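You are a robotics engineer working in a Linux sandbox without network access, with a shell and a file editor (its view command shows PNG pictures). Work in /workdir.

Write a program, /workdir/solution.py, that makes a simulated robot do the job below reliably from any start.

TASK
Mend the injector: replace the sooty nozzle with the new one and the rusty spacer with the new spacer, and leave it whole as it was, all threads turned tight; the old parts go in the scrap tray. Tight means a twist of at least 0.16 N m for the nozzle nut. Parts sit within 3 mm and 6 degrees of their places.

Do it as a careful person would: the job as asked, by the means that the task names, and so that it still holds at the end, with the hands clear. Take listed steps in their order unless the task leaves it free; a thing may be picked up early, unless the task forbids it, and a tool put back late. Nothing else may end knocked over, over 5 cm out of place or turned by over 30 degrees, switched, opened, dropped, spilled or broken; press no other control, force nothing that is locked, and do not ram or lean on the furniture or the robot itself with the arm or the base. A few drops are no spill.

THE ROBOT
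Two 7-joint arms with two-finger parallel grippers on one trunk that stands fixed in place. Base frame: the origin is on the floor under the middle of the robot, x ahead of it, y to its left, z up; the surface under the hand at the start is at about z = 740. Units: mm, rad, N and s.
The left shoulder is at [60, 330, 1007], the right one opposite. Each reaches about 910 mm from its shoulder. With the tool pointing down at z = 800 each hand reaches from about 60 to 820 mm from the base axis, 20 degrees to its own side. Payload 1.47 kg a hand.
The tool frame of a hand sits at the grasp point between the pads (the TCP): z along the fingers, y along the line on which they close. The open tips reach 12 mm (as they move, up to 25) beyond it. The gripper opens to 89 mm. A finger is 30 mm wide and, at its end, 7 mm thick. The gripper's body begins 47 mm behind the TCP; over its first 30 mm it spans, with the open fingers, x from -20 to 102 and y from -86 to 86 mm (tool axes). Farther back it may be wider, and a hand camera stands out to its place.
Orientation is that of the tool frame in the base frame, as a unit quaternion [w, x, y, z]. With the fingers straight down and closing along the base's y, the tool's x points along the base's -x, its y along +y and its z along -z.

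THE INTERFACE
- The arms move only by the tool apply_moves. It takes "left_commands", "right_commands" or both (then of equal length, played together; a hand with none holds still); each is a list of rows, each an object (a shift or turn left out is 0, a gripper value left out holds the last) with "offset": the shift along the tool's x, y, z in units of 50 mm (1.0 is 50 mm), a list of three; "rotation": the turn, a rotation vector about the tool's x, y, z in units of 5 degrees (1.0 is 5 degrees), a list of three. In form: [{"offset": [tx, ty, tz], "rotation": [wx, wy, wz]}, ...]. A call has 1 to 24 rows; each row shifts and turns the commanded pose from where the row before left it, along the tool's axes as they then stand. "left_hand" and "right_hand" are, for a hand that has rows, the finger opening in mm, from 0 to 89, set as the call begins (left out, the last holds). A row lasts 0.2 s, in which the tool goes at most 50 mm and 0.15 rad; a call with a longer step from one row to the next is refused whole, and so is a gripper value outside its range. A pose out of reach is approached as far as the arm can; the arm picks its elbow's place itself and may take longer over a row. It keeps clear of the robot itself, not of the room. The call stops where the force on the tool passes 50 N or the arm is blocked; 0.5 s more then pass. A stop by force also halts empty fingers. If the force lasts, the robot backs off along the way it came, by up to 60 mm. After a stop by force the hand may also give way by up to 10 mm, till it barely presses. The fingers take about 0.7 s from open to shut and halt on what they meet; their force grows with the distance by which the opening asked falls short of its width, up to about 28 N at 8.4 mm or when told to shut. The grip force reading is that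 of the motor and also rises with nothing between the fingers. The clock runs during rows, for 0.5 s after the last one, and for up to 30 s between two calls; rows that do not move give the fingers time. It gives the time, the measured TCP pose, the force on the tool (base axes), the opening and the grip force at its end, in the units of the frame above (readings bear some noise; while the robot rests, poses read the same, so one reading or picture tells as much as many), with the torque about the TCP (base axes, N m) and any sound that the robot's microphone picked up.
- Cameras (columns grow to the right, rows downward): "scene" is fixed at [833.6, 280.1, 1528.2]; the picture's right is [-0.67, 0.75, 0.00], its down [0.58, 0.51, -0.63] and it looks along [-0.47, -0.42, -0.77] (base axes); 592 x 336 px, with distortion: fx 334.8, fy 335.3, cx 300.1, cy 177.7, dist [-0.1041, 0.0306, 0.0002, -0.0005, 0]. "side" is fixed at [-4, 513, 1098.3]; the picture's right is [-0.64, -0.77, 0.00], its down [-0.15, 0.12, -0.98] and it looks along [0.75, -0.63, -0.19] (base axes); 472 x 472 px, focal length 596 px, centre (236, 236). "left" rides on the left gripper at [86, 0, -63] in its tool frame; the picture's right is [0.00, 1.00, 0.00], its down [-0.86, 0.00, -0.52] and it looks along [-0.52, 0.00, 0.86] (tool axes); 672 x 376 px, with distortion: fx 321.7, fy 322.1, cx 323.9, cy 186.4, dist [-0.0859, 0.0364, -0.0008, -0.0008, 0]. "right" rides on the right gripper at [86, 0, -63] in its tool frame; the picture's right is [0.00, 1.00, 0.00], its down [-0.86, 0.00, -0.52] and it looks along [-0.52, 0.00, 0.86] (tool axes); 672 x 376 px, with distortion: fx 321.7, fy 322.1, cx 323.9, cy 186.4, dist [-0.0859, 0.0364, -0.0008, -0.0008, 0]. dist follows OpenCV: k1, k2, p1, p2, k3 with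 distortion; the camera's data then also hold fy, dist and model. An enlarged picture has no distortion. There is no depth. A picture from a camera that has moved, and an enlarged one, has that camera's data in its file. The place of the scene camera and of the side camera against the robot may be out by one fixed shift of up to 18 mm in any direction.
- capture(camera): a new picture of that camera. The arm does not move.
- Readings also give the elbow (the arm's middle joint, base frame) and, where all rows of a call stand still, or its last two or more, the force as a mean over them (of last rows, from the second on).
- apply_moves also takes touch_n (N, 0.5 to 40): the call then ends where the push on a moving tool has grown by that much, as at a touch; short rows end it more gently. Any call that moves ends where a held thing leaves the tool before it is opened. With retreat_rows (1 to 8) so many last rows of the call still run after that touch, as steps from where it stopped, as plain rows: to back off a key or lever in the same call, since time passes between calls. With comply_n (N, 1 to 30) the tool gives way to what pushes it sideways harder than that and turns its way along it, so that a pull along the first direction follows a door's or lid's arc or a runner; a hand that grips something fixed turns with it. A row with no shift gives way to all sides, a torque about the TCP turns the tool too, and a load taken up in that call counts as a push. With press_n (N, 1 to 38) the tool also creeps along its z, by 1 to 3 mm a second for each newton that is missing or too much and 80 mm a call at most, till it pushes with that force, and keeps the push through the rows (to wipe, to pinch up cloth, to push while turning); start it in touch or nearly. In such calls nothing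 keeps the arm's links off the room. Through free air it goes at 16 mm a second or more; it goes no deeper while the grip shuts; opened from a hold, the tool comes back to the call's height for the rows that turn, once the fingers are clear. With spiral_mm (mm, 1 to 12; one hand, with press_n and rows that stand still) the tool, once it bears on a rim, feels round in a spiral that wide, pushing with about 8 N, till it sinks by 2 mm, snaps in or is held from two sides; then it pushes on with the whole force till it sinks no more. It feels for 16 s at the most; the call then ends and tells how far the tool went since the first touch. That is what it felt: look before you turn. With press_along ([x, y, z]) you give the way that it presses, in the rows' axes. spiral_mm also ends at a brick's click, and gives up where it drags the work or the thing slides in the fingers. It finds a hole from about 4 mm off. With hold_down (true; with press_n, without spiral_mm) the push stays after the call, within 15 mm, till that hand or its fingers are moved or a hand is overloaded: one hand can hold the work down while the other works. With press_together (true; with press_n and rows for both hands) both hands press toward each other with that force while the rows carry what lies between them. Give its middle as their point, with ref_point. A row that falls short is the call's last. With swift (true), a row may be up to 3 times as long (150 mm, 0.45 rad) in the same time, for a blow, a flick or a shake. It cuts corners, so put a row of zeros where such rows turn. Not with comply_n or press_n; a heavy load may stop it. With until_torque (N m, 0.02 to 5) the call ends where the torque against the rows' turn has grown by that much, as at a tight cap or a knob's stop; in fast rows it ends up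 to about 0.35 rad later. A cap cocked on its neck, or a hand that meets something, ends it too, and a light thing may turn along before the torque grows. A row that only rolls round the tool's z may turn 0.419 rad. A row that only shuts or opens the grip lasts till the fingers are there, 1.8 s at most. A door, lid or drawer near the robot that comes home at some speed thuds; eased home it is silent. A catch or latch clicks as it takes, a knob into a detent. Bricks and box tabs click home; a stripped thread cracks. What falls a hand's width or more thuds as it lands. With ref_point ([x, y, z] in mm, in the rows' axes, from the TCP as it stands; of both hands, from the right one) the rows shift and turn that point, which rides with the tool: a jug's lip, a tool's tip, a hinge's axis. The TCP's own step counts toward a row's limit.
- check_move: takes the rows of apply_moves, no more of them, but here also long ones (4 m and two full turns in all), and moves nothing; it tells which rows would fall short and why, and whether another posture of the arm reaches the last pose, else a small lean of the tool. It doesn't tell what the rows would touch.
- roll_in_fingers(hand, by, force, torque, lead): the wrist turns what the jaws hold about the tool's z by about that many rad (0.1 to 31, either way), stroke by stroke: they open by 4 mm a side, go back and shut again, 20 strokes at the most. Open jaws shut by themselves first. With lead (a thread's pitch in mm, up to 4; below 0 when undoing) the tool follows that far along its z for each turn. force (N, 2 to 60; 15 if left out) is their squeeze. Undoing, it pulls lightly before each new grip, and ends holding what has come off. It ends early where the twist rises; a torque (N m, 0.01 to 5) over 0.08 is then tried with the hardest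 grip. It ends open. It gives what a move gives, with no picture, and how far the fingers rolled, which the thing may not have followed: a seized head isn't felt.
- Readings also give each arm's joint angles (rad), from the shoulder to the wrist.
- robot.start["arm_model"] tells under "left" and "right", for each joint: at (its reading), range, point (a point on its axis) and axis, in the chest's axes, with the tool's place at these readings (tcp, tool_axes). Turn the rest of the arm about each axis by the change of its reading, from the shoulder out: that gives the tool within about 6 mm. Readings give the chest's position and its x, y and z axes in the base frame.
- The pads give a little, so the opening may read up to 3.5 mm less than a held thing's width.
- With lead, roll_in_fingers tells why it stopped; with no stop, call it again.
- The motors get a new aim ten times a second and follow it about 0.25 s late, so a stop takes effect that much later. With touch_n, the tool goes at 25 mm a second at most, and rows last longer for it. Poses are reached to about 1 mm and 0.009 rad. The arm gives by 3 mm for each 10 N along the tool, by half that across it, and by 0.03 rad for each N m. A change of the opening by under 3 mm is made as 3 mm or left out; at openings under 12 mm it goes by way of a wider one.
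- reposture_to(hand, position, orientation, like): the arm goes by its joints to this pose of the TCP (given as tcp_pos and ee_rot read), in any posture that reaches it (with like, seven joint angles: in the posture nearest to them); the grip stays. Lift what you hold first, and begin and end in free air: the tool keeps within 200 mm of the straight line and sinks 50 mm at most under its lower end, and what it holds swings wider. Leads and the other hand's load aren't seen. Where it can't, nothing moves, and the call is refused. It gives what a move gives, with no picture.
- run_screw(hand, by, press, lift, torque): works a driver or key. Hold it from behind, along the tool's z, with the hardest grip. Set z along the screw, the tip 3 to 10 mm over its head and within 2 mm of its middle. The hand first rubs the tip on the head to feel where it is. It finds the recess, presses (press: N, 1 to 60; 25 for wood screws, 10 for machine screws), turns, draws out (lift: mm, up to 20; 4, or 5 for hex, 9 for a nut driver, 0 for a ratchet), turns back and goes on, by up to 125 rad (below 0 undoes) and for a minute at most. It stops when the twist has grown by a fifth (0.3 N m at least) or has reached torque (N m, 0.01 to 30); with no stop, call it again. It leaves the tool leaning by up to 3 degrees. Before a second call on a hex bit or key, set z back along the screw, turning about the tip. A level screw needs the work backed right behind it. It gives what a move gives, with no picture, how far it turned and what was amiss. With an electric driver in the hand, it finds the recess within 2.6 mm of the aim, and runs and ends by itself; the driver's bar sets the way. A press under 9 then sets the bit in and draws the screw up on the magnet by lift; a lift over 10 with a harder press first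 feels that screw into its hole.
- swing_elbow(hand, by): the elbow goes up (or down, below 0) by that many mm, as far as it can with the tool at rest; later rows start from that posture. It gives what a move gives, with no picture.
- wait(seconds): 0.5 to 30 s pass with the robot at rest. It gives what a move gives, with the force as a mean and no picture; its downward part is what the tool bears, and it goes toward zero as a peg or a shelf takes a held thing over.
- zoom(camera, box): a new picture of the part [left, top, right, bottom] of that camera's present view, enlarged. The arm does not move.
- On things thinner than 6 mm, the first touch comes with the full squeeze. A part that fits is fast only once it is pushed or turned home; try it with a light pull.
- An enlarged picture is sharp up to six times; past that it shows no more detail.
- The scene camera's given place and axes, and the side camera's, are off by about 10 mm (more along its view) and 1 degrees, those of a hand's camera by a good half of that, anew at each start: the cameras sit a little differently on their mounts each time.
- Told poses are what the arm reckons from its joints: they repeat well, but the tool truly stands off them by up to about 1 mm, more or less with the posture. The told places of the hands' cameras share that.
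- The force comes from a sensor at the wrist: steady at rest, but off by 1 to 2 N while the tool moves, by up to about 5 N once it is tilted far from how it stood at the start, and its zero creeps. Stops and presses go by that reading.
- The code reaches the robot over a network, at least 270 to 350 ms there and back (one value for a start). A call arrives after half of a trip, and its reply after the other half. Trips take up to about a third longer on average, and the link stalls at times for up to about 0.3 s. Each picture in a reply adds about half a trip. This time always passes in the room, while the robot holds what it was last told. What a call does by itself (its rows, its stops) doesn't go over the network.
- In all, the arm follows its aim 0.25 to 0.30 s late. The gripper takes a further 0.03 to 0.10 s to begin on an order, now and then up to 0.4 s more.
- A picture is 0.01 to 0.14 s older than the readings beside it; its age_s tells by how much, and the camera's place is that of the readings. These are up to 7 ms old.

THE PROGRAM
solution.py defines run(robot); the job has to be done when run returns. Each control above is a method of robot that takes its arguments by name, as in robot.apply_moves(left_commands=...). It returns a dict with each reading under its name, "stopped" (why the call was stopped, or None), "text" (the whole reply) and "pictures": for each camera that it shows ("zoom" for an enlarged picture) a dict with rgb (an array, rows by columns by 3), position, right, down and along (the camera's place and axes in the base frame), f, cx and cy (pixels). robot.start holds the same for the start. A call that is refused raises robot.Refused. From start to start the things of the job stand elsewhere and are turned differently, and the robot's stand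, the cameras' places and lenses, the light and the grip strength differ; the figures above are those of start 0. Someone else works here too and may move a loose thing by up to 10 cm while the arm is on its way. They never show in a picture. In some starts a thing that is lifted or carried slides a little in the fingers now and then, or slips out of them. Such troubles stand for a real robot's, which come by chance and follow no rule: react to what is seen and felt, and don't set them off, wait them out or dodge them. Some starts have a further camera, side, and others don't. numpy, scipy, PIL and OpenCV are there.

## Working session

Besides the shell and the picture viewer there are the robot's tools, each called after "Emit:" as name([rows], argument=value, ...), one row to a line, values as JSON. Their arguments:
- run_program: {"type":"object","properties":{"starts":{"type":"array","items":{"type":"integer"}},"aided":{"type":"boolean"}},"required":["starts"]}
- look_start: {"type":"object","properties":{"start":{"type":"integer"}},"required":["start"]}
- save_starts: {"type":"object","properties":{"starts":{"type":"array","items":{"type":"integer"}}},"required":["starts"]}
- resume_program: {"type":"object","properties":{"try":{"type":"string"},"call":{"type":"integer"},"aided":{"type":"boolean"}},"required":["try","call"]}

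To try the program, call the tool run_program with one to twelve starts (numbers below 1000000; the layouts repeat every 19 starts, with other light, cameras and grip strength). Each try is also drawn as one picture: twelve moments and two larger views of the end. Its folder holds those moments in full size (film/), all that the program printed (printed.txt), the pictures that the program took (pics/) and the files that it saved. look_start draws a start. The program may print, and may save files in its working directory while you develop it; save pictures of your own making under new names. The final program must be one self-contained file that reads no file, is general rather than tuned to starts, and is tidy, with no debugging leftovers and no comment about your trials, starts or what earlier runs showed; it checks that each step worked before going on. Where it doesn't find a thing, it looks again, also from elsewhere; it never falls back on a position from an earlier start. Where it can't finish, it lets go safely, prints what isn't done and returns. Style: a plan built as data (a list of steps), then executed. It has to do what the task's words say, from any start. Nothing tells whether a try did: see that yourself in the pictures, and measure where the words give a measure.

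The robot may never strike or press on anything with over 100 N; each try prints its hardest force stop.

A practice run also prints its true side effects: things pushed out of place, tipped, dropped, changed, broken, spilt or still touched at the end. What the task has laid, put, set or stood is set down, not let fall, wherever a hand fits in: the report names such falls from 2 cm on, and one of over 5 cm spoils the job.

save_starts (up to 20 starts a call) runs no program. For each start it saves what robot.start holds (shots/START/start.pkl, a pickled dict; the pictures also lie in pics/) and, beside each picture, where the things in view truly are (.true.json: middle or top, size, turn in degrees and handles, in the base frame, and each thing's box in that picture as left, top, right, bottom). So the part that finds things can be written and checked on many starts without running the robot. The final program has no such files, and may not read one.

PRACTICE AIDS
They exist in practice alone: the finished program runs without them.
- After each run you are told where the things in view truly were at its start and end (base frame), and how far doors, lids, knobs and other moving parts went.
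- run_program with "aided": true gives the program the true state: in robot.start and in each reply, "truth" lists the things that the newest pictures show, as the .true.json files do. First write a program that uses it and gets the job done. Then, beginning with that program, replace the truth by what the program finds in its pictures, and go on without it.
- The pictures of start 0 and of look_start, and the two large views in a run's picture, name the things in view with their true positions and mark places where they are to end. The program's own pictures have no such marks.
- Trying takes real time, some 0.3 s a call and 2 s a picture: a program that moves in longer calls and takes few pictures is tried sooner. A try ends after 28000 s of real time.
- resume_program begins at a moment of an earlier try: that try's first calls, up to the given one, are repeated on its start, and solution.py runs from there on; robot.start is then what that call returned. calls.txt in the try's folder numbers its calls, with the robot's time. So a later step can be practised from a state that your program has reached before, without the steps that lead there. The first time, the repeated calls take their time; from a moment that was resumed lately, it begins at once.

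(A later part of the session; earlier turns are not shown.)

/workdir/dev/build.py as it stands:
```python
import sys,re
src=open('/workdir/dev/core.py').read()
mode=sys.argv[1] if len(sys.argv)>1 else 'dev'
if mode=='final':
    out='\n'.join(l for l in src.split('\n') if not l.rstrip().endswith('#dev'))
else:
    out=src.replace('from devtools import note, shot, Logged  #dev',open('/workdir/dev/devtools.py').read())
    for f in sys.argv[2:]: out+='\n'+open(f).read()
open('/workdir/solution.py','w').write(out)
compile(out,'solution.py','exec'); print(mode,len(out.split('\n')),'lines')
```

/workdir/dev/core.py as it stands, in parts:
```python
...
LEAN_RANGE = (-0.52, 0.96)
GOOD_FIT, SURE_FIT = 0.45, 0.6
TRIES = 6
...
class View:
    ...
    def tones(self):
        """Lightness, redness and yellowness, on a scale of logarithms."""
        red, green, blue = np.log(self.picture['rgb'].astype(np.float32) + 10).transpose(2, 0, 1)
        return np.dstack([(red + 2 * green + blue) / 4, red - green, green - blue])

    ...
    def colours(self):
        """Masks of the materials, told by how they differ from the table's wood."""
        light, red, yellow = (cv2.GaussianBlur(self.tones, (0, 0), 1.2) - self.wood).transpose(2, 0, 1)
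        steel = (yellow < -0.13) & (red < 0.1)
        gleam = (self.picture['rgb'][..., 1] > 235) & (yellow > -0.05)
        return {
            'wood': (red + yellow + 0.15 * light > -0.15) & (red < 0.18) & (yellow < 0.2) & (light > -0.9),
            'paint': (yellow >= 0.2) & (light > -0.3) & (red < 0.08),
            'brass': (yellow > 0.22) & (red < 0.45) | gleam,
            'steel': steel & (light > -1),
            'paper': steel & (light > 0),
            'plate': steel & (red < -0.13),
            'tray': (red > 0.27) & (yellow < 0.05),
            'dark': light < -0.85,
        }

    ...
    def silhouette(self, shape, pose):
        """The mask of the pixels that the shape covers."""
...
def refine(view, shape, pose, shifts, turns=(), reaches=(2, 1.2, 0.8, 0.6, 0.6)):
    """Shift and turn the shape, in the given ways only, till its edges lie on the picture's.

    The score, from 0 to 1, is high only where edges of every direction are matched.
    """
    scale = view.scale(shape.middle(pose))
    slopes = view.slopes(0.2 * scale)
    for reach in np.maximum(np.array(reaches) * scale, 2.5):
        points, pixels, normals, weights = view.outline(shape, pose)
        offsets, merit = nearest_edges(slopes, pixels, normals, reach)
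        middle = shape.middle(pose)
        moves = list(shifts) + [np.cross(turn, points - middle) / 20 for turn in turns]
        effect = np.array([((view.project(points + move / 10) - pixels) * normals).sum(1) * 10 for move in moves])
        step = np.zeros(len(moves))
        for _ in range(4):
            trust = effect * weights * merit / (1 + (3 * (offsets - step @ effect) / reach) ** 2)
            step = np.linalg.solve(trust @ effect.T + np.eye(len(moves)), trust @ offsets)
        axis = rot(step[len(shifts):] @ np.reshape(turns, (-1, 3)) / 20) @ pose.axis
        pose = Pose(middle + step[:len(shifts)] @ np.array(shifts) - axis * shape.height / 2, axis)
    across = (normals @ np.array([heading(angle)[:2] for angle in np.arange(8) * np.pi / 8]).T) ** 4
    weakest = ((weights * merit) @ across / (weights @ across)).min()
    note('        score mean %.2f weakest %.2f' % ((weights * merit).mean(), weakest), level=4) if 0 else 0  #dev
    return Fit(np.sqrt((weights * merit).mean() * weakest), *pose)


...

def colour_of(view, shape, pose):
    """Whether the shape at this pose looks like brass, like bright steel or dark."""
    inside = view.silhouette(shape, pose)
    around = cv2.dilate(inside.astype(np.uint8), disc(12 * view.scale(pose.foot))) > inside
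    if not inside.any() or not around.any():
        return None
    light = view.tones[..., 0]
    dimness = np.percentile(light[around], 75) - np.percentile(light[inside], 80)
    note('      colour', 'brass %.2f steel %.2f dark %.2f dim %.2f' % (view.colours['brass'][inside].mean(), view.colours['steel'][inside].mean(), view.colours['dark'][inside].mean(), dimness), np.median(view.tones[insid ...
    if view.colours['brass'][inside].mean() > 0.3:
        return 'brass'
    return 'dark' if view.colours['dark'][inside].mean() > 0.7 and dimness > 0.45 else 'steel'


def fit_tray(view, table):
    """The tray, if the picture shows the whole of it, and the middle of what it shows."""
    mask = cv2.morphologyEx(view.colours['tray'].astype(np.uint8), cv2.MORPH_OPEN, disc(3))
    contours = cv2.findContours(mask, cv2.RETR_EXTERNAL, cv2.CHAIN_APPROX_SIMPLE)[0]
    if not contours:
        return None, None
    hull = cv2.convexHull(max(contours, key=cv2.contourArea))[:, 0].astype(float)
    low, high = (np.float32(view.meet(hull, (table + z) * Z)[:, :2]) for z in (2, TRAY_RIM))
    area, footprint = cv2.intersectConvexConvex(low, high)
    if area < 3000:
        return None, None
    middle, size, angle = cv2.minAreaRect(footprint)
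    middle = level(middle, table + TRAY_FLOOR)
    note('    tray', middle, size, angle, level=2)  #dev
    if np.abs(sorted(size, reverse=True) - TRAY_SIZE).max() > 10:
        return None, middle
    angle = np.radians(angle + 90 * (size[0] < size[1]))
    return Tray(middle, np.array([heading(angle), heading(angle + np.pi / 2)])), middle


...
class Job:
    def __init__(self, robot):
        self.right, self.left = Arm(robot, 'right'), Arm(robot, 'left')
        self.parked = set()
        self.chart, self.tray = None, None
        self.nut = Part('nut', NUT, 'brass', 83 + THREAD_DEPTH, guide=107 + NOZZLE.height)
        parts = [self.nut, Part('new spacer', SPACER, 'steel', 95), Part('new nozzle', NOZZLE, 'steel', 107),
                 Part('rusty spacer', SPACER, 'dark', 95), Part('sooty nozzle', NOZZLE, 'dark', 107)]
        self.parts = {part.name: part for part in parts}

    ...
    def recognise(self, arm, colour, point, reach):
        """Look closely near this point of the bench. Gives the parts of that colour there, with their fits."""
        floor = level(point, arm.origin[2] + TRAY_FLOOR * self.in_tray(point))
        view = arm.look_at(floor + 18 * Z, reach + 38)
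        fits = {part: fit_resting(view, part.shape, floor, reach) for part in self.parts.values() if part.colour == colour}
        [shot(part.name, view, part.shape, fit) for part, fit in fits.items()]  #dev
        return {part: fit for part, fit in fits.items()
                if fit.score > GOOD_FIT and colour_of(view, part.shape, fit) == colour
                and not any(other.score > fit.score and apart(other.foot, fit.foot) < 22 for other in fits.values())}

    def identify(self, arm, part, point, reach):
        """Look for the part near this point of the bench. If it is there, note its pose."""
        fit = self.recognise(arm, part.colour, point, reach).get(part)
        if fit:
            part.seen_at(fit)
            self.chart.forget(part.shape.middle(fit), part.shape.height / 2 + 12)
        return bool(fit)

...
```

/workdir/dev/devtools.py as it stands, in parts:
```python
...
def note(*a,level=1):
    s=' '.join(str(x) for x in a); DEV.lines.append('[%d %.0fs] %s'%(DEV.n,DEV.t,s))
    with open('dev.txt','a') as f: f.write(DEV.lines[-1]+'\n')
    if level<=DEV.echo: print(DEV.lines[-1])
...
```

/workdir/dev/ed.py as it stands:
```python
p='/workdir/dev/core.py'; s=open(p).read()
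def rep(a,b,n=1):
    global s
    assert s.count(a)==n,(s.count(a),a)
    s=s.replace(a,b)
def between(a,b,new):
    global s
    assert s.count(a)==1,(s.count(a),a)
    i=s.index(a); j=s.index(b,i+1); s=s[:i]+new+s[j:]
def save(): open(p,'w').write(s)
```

View /workdir/view/a.png

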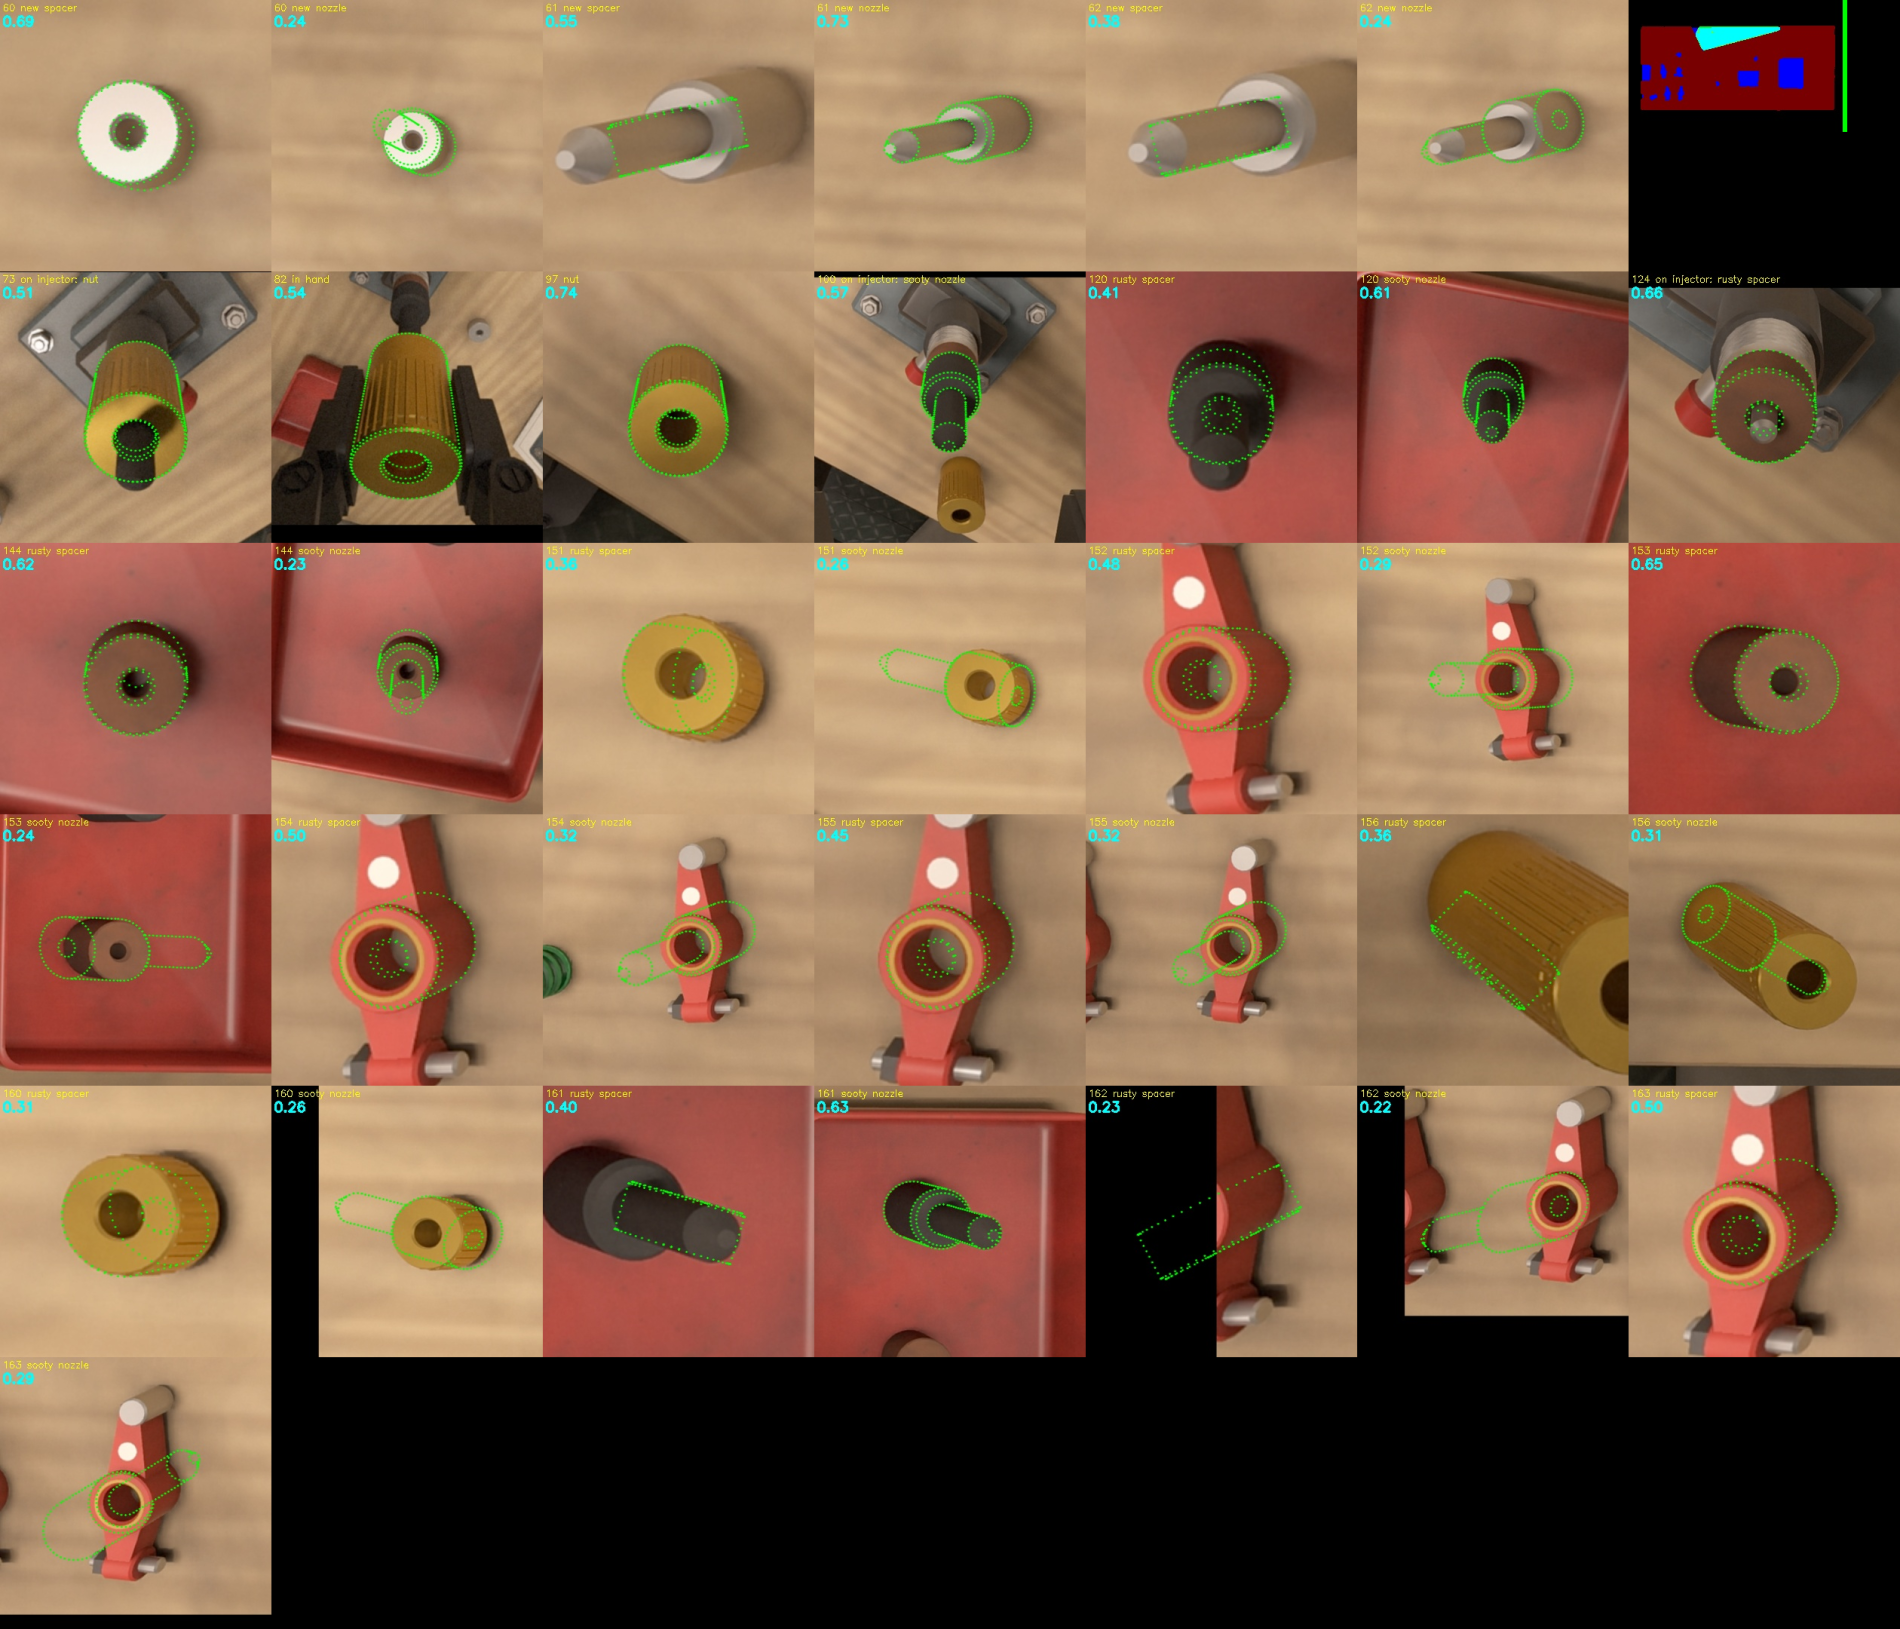

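```bash
cd /workdir && python - <<'EOF'
import sys; sys.path.insert(0,'dev')
from ed import *
rep("            'dark': light < -0.85,\n","""            'soot': (light < -0.85) & (red < 0.12) & (yellow < 0.05),
            'rust': (light < -0.2) & (red > 0.12) & (red < 0.45) & (np.abs(yellow - 0.04) < 0.16),
""")
between("def colour_of(","def fit_tray(",'''def colour_of(view, shape, pose):
    """Whether the shape at this pose looks like brass, soot, rust or bright steel."""
    inside = view.silhouette(shape, pose)
    if not inside.any():
        return None
    note('      colour', ' '.join('%s %.2f' % (c, view.colours[c][inside].mean()) for c in ('brass', 'steel', 'soot', 'rust', 'tray')), np.median(view.tones[inside], 0) - view.wood, 'p85 %.2f' % (np.percentile(view.tones[inside][:, 0], 85) - view.wood[0]), level=2)  #dev
    shares = {'brass': 0.3, 'soot': 0.75, 'rust': 0.45, 'tray': 0.5}
    return next((colour for colour, share in shares.items() if view.colours[colour][inside].mean() > share), 'steel')


''')
rep("SPACER, 'dark', 95","SPACER, 'rust', 95"); rep("NOZZLE, 'dark', 107","NOZZLE, 'soot', 107")
between("        return {part: fit for part, fit in fits.items()\n","    def identify(",'''        found, taken = {}, np.zeros(view.size[::-1], bool)
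        for part, fit in sorted(fits.items(), key=lambda item: -item[1].score):
            inside = view.silhouette(part.shape, fit)
            if fit.score > GOOD_FIT and (inside & taken).sum() <= min(inside.sum(), taken.sum()) / 2:
                taken |= inside
                if colour_of(view, part.shape, fit) == colour:
                    found[part] = fit
        return found

''')
rep("    note('        score mean %.2f weakest %.2f' % ((weights * merit).mean(), weakest), level=4) if 0 else 0  #dev\n","")
rep("GOOD_FIT, SURE_FIT = 0.45, 0.6","GOOD_FIT, SURE_FIT = 0.42, 0.58")
save()
EOF
python dev/build.py dev
```

```text
dev 1292 lines
```

Emit:
run_program(starts=[0,1,4], aided=true)

```text
start 0: the program ran to its end; ended at 925 s after 409 calls; force stops 0; side effects: in old nozzle on the floor; picture: runs/013_start0/film.png
truly, at the start (base frame, mm): new spacer middle [579.0, -68.0, 746.0], turned 162.0 degrees; new nozzle middle [449.0, 122.0, 767.0], turned -9.0 degrees; nozzle nut middle [475.0, -30.0, 849.0], turned -90.0 degrees; sooty nozzle middle [475.0, -30.0, 874.0], turned -90.0 degrees; scrap tray top [505.0, -250.0, 744.0], turned -90.0 degrees; scrap tray middle [505.0, -250.0, 755.0], turned -90.0 degrees
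truly, at the end (base frame, mm): new spacer middle [579.0, -68.0, 746.0], turned 162.0 degrees; new nozzle middle [449.0, 122.0, 767.0], turned -9.0 degrees; nozzle nut middle [364.0, -117.0, 765.0], turned 174.0 degrees; sooty nozzle middle [333.0, -317.0, 11.0], turned 146.0 degrees; rusty spacer middle [475.0, -30.0, 841.0], turned -90.0 degrees; scrap tray top [505.0, -250.0, 744.0], turned -90.0 degrees; scrap tray middle [505.0, -250.0, 755.0], turned -90.0 degrees; exhaust rocker middle [399.0, 396.0, 747.0], turned 2.0 degrees; exhaust rocker middle [401.0, 325.0, 747.0], turned -6.0 degrees; spacer spring middle [380.0, 465.0, 750.0], turned -90.0 degrees; shaft pedestal middle [511.0, 331.0, 749.0], turned -96.0 degrees; end collar middle [380.0, 540.0, 744.0], turned -90.0 degrees; exhaust rocker middle [514.0, 416.0, 747.0], turned 7.0 degrees
scrap: the sooty nozzle was not found
scrap: the sooty nozzle was not found
scrap: the sooty nozzle was not found
scrap: the sooty nozzle was not found
scrap: the sooty nozzle was not found
scrap: the sooty nozzle was not found
Not done: the sooty nozzle scrapped; the rusty spacer scrapped; the new spacer fitted; the new nozzle fitted; the nut put on; the nut tightened; the scrap tray checked

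start 1: the program ran to its end; ended at 671 s after 257 calls; force stops 0; side effects: none; picture: runs/013_start1/film.png
truly, at the start (base frame, mm): new spacer middle [464.0, -81.0, 746.0], turned -3.0 degrees; new nozzle middle [523.0, 173.0, 767.0], turned 27.0 degrees; nozzle nut middle [575.0, -30.0, 849.0], turned -90.0 degrees; sooty nozzle middle [575.0, -30.0, 874.0], turned -90.0 degrees; scrap tray top [605.0, -250.0, 744.0], turned -90.0 degrees; scrap tray middle [605.0, -250.0, 755.0], turned -90.0 degrees
truly, at the end (base frame, mm): new spacer middle [467.0, -117.0, 746.0], turned -169.0 degrees; new nozzle middle [523.0, 173.0, 767.0], turned 27.0 degrees; nozzle nut middle [465.0, 52.0, 765.0], turned 146.0 degrees; sooty nozzle middle [637.0, -250.0, 771.0], turned -120.0 degrees; rusty spacer middle [574.0, -249.0, 750.0], turned -120.0 degrees; scrap tray top [605.0, -250.0, 744.0], turned -90.0 degrees; scrap tray middle [605.0, -250.0, 755.0], turned -90.0 degrees; exhaust rocker middle [499.0, 396.0, 747.0], turned 2.0 degrees; exhaust rocker middle [501.0, 325.0, 747.0], turned -6.0 degrees; spacer spring middle [480.0, 465.0, 750.0], turned -90.0 degrees
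fit: the new spacer has moved
fit: the new spacer has moved
fit: the new spacer has moved
fit: the new spacer has moved
fit: the new spacer has moved
fit: the new spacer has moved
Not done: the new spacer fitted; the new nozzle fitted; the nut put on; the nut tightened; the scrap tray checked

start 4: the program ran to its end; ended at 915 s after 322 calls; force stops 0; side effects: none; picture: runs/013_start4/film.png
truly, at the start (base frame, mm): new spacer middle [376.0, 83.0, 746.0], turned 9.0 degrees; new nozzle middle [439.0, -96.0, 767.0], turned 153.0 degrees; nozzle nut middle [375.0, -30.0, 849.0], turned -90.0 degrees; sooty nozzle middle [375.0, -30.0, 874.0], turned -90.0 degrees; scrap tray top [514.0, 57.0, 744.0], turned -82.0 degrees; scrap tray middle [514.0, 57.0, 755.0], turned -82.0 degrees; shaft pedestal middle [411.0, 331.0, 749.0], turned -96.0 degrees; exhaust rocker middle [301.0, 325.0, 747.0], turned -6.0 degrees
truly, at the end (base frame, mm): new spacer middle [375.0, -30.0, 841.0], turned -84.0 degrees; new nozzle middle [375.0, -30.0, 874.0], turned 177.0 degrees; nozzle nut middle [375.0, -30.0, 849.0], turned -151.0 degrees; sooty nozzle middle [546.0, 62.0, 771.0], turned -126.0 degrees; rusty spacer middle [484.0, 53.0, 750.0], turned -126.0 degrees; scrap tray top [514.0, 57.0, 744.0], turned -82.0 degrees; exhaust rocker middle [301.0, 325.0, 747.0], turned -6.0 degrees; exhaust rocker middle [299.0, 396.0, 747.0], turned 2.0 degrees; spacer spring middle [280.0, 465.0, 750.0], turned -90.0 degrees; shaft pedestal middle [411.0, 331.0, 749.0], turned -96.0 degrees; exhaust rocker middle [414.0, 416.0, 747.0], turned 7.0 degrees; end collar middle [280.0, 540.0, 744.0], turned -90.0 degrees; shaft nut middle [500.0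, 340.0, 747.0], turned 90.0 degrees
fit: the new spacer has moved
The injector is mended and the old parts are in the scrap tray.
```

```bash
cd /workdir && sed -n '/STEP the sooty/,$p' runs/013_start0/dev.txt | cut -c1-260 | head -40; echo; sed -n '/STEP the new spacer/,$p' runs/013_start1/dev.txt | grep -v "  [lr] repos" | cut -c1-200 | head -60
```

```text
[99 394s] STEP the sooty nozzle scrapped
[100 396s]          r apply {'right_hand': 60} [363.1, -115.5, 960.1] F [0.6, 0.2, 0.4] o 59.9 elb -304.9 []
[101 399s]          r repos {} [475.0, -28.0, 961.1] F [0.4, 0.3, 0.5] o 59.9 elb -274.9 []
[102 399s]     fit on injector: sooty nozzle 0.22 [475.11 -28.26 851.41] [ 0.   -0.02  1.  ] TRUE [333.0, -317.0, 11.0] 101
[103 402s]          r repos {} [474.8, -27.8, 960.8] F [0.3, 0.1, 0.1] o 59.9 elb -272.1 []
[104 402s]     fit on injector: sooty nozzle 0.33 [475.22 -27.03 850.35] [ 0.02 -0.04  1.  ] TRUE [333.0, -317.0, 11.0] 101
[105 408s]          r repos {} [474.7, -28.3, 961.0] F [0.4, 0.1, 0.0] o 59.9 elb -277.2 []
[106 408s]     fit on injector: sooty nozzle 0.26 [475.78 -28.31 851.57] [-0.   -0.02  1.  ] TRUE [333.0, -317.0, 11.0] 101
[107 412s]          r repos {} [474.7, -28.4, 961.0] F [0.4, -0.1, 0.3] o 59.9 elb -273.1 []
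[108 412s]     fit sooty nozzle 0.33 [445.13 -50.1  752.3 ] [-0. -1.  0.] TRUE [333.0, -317.0, 11.0] 101
[109 415s]          r apply {'right_hand': 0} [474.7, -28.4, 960.9] F [0.4, 0.0, 0.3] o 0.0 elb -273.1 []
[110 416s]          r repos {} [476.9, -103.2, 1001.7] F [0.7, 0.3, 0.5] o 0.0 elb -304.9 []
[111 419s]          r repos {} [479.5, -177.1, 1041.7] F [0.7, 0.8, 0.2] o 0.0 elb -311.9 []
[112 419s]     tray [ 506.73 -247.07  744.3 ] (149.64857482910156, 120.82666778564453) 0.23030756413936615
[113 421s]          r repos {} [479.8, -26.3, 1041.9] F [0.5, 0.1, 0.4] o 0.0 elb -296.0 []
[114 424s]          r repos {} [479.2, 122.2, 1041.7] F [0.4, 0.3, 0.3] o 0.0 elb -238.0 []
[116 426s]          r repos {} [520.8, 48.6, 1041.3] F [0.6, 0.7, 0.8] o 0.0 elb -255.1 []
[117 428s]          r repos {} [563.6, -26.5, 1041.7] F [0.9, 0.8, 0.5] o 0.0 elb -288.9 []
[119 428s]     fit sooty nozzle 0.14 [ 384.7  -116.77  767.3 ] [0. 0. 1.] TRUE [333.0, -317.0, 11.0] 101
[120 431s]          r repos {} [404.4, -26.6, 1042.1] F [0.9, 0.6, -0.2] o 0.0 elb -294.9 []
[122 435s]          r repos {} [428.9, 122.3, 1042.0] F [0.4, 0.3, 0.6] o 0.0 elb -252.0 []
[123 437s]          r repos {} [454.2, 272.0, 1041.7] F [0.6, 0.3, 0.4] o 0.0 elb -120.1 []
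[125 440s]          r repos {} [476.5, 132.9, 1041.7] F [0.5, 0.4, 0.2] o 0.0 elb -220.1 []
[126 442s]          r repos {} [499.2, -7.4, 1041.1] F [1.0, 0.2, 0.4] o 0.0 elb -293.9 []
[127 443s]          r repos {} [521.5, -147.8, 1041.3] F [0.5, 0.3, -0.1] o 0.0 elb -305.9 []
[128 445s]          r repos {} [543.6, -287.7, 1041.3] F [0.5, -0.1, 0.2] o 0.0 elb -321.0 []
[130 445s]     fit sooty nozzle 0.24 [ 751.83 -162.88  752.3 ] [-0.48  0.88  0.  ] TRUE [333.0, -317.0, 11.0] 101
[131 445s]     fit sooty nozzle 0.28 [490.19 -74.49 752.3 ] [-1. -0.  0.] TRUE [333.0, -317.0, 11.0] 101
[132 448s]          r apply {'right_hand': 60} [543.7, -286.8, 1041.5] F [0.6, 0.0, 0.5] o 59.9 elb -321.0 []
[133 449s]          r repos {} [509.5, -155.7, 1001.1] F [0.7, 0.3, 0.2] o 59.9 elb -312.9 []
[134 452s]          r repos {} [475.3, -28.5, 960.2] F [0.6, 0.3, 0.3] o 59.9 elb -274.0 []
[135 452s]     fit on injector: sooty nozzle 0.24 [475.23 -28.47 851.41] [-0.   -0.02  1.  ] TRUE [333.0, -317.0, 11.0] 101
[136 456s]          r repos {} [475.2, -28.8, 960.4] F [0.3, 0.3, 0.2] o 59.9 elb -271.0 []
[137 456s]     fit on injector: sooty nozzle 0.33 [475.15 -26.83 850.25] [ 0.02 -0.03  1.  ] TRUE [333.0, -317.0, 11.0] 101
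[138 461s]          r repos {} [474.9, -28.3, 960.4] F [0.5, -0.1, 0.3] o 59.9 elb -276.0 []
[139 461s]     fit on injector: sooty nozzle 0.25 [475.85 -28.29 851.36] [-0.01 -0.02  1.  ] TRUE [333.0, -317.0, 11.0] 101
[140 465s]          r repos {} [511.9, -2.0, 960.2] F [0.3, 0.3, 0.2] o 59.9 elb -248.9 []
[141 465s]     fit sooty nozzle 0.26 [490.65  -0.22 752.3 ] [ 0.01 -1.    0.  ] TRUE [333.0, -317.0, 11.0] 101
[142 468s]          r repos {} [511.5, -55.0, 960.5] F [0.6, 0.4, 0.2] o 59.9 elb -271.2 []
[143 468s]     fit sooty nozzle 0.35 [505.67 -58.65 754.49] [0.05 1.   0.01] TRUE [333.0, -317.0, 11.0] 101

[148 450s] STEP the new spacer fitted
[149 452s]          r apply {'right_hand': 60} [573.4, -249.1, 960.2] F [-0.1, 0.1, 0.0] o 60.0 elb -314.0 []
[152 457s]     fit new spacer 0.65 [464.  -80.6 745.9] [0. 0. 1.] TRUE [464.0, -81.0, 746.0] 0
[152 457s]     fit new nozzle 0.25 [462.38 -80.16 766.9 ] [0. 0. 1.] TRUE [523.0, 173.0, 767.0] 0
[152 457s]       colour brass 0.00 steel 0.73 soot 0.11 rust 0.00 tray 0.00 [-0.14 -0.13 -0.21] p85 -0.00
[152 457s]    grip new spacer [464.  -80.6 767.4] twist -0.80 lean 0.00 room 23
[154 462s]          r apply {'right_hand': np.float64(38.0)} [464.3, -80.5, 959.7] F [-0.1, 0.3, -0.1] o 37.9 elb -300.2 []
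[155 468s]          r apply {'touch_n': 5} [463.8, -80.8, 842.7] F [0.0, 0.2, -0.3] o 37.9 elb -285.9 []
[156 470s]          r apply {'touch_n': 5} [464.0, -80.8, 807.7] F [-0.2, 0.3, -0.1] o 37.9 elb -280.0 []
[157 470s]     fit new spacer 0.05 [473.27 -98.96 751.9 ] [-0.22 -0.97  0.  ] TRUE [491.0, -19.0, 746.0] 0
[157 470s]     fit new nozzle 0.06 [474.56 -93.34 751.9 ] [0.22 0.98 0.  ] TRUE [523.0, 173.0, 767.0] 0
[158 474s]          r wait {'seconds': 2} [464.2, -80.5, 808.1] F [-0.3, 0.3, 0.0] o 37.9 elb -280.0 []
[159 476s]          r apply {} [464.1, -80.5, 827.1] F [-0.2, 0.4, -0.1] o 37.9 elb -283.1 []
[160 478s]          r apply {} [463.8, -80.2, 958.4] F [-0.1, 0.3, -0.4] o 37.9 elb -300.0 []
[161 479s]          r apply {'right_hand': 60} [464.0, -80.0, 958.5] F [-0.2, 0.2, -0.2] o 60.0 elb -300.0 []
[163 482s]     fit new spacer 0.08 [477.22 -47.56 751.9 ] [1.   0.05 0.  ] TRUE [491.0, -19.0, 746.0] 0
[163 482s]     fit new nozzle 0.07 [503.47 -55.09 751.9 ] [ 0.27 -0.96  0.  ] TRUE [523.0, 173.0, 767.0] 0
[164 485s]          r apply {'right_hand': 0} [464.2, -80.6, 959.7] F [-0.2, 0.3, -0.1] o 0.0 elb -300.0 []
[167 490s]     tray [ 606.42 -247.83  743.9 ] (120.0281753540039, 150.62069702148438) 89.92692565917969
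[168 490s]     fit new spacer 0.50 [ 637.87 -247.72  763.54] [ 0.02 -0.09  1.  ] TRUE [491.0, -19.0, 746.0] 0
[168 490s]     fit new nozzle 0.60 [ 638.23 -249.1   770.9 ] [0. 0. 1.] TRUE [523.0, 173.0, 767.0] 0
[168 490s]       colour brass 0.00 steel 0.49 soot 0.88 rust 0.00 tray 0.03 [-0.97 -0.11 -0.22] p85 -0.87
[169 490s]     fit new spacer 0.36 [519.25 191.42 751.9 ] [0.97 0.24 0.  ] TRUE [491.0, -19.0, 746.0] 0
[169 490s]     fit new nozzle 0.77 [523.98 172.05 766.9 ] [0. 0. 1.] TRUE [523.0, 173.0, 767.0] 0
[169 490s]       colour brass 0.00 steel 0.30 soot 0.00 rust 0.00 tray 0.00 [-0.31  0.02  0.03] p85 -0.01
[170 490s]     fit new spacer 0.40 [518.25 191.23 751.9 ] [-0.96 -0.28  0.  ] TRUE [491.0, -19.0, 746.0] 0
[170 490s]     fit new nozzle 0.29 [520.44 185.86 751.9 ] [-0.24  0.97  0.  ] TRUE [523.0, 173.0, 767.0] 0
[171 490s]     fit new spacer 0.66 [492.15 -19.4  745.9 ] [0. 0. 1.] TRUE [491.0, -19.0, 746.0] 0
[171 490s]     fit new nozzle 0.22 [493.98 -22.55 766.9 ] [0. 0. 1.] TRUE [523.0, 173.0, 767.0] 0
[171 490s]       colour brass 0.00 steel 0.66 soot 0.06 rust 0.00 tray 0.00 [ 0.4  -0.15 -0.24] p85 0.48
[175 499s]          r apply {'right_hand': 60} [578.9, 121.1, 1041.3] F [-0.2, 0.2, -0.2] o 60.0 elb -211.1 []
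[178 505s]     fit new spacer 0.64 [490.44 -18.59 745.9 ] [0. 0. 1.] TRUE [491.0, -19.0, 746.0] 0
[178 505s]     fit new nozzle 0.24 [488.71 -18.43 766.9 ] [0. 0. 1.] TRUE [523.0, 173.0, 767.0] 0
[178 505s]       colour brass 0.00 steel 0.73 soot 0.11 rust 0.00 tray 0.00 [-0.13 -0.13 -0.21] p85 -0.03
[178 505s]    grip new spacer [485.81 -14.56 769.95] twist -1.80 lean -0.25 room 15
[181 511s]          r apply {'right_hand': np.float64(38.0)} [485.9, -14.4, 959.3] F [0.0, 0.2, -0.4] o 37.9 elb -261.0 []
[182 516s]          r apply {'touch_n': 5} [486.1, -15.2, 841.2] F [-0.1, 0.2, -0.3] o 37.9 elb -238.9 []
[183 518s]          r apply {'touch_n': 5} [486.3, -14.8, 811.4] F [0.0, 0.1, -0.2] o 37.9 elb -230.2 []
[184 518s]     fit new spacer 0.54 [490.84 -18.47 745.9 ] [0. 0. 1.] TRUE [491.0, -19.0, 746.0] 0
[184 518s]     fit new nozzle 0.13 [485.49 -12.21 751.9 ] [-0.71  0.71  0.  ] TRUE [523.0, 173.0, 767.0] 0
[184 518s]       colour brass 0.00 steel 0.37 soot 0.42 rust 0.00 tray 0.00 [-0.76 -0.07 -0.11] p85 -0.54
[185 520s]          r apply {} [486.3, -14.8, 811.4] F [-0.1, 0.1, -0.2] o 37.9 elb -230.2 []
[186 523s]          r apply {'touch_n': 4} [485.7, -14.6, 777.4] F [-0.2, 0.1, -0.2] o 37.9 elb -219.0 []
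[187 524s]          r apply {'touch_n': 3} [486.3, -14.1, 769.6] F [-0.1, 0.2, -0.2] o 37.9 elb -216.0 []
[188 526s]          r apply {'right_hand': 0} [486.1, -14.2, 769.3] F [-0.2, 0.3, -0.2] o 24.0 elb -216.0 []
[189 527s]          r apply {} [486.4, -14.4, 788.8] F [-0.2, 0.1, -0.9] o 24.0 elb -222.9 []
[190 530s]          r apply {} [486.0, -14.4, 959.4] F [-0.1, 0.2, -0.6] o 24.0 elb -263.9 []
[191 530s]     fit in hand 0.66 [494.04 -20.03 934.21] [-0.01  0.01  1.  ] 
[191 530s]    in hand: moved [-2.9   1.1   2.59] axis [-0.24 -0.   -0.97] score 0.66
[191 530s]    spot [ 463.11 -117.55  739.9 ] 0.8 -0.24291065001403525
[195 543s]          r apply {'touch_n': 4} [472.5, -119.2, 840.9] F [0.1, 0.4, -0.5] o 24.0 elb -276.0 []
[196 546s]          r apply {'touch_n': 4} [472.6, -119.8, 786.4] F [-0.3, 0.1, -0.6] o 24.0 elb -264.9 []
[197 550s]          r apply {'touch_n': 3} [472.5, -119.6, 769.2] F [-0.2, 0.3, -0.3] o 24.0 elb -260.9 ["stopped in row 14 (right hand): the force on the tool changed by as much as was asked; the com
[197 550s]    set down new spacer expected [ 472.47 -119.6   771.19] got [ 472.5 -119.6  769.2] True
[198 551s]          r apply {'right_hand': np.float64(38.0)} [472.4, -119.6, 769.2] F [-0.2, 0.3, -0.1] o 37.9 elb -260.9 []
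[199 553s]          r apply {} [472.6, -119.6, 789.1] F [-0.3, 0.3, -0.2] o 37.9 elb -266.0 []
[200 556s]          r apply {} [473.2, -119.8, 959.9] F [0.0, 0.0, -0.2] o 37.9 elb -295.0 []
[201 557s]          r apply {'right_hand': 60} [473.3, -119.8, 960.0] F [-0.2, 0.2, -0.2] o 60.0 elb -295.0 []
[204 561s]     fit new spacer 0.68 [ 467.09 -116.7   745.9 ] [0. 0. 1.] TRUE [467.0, -117.0, 746.0] 0
[204 561s]     fit new nozzle 0.23 [ 468.86 -116.28  766.9 ] [0. 0. 1.] TRUE [523.0, 173.0, 767.0] 0
```

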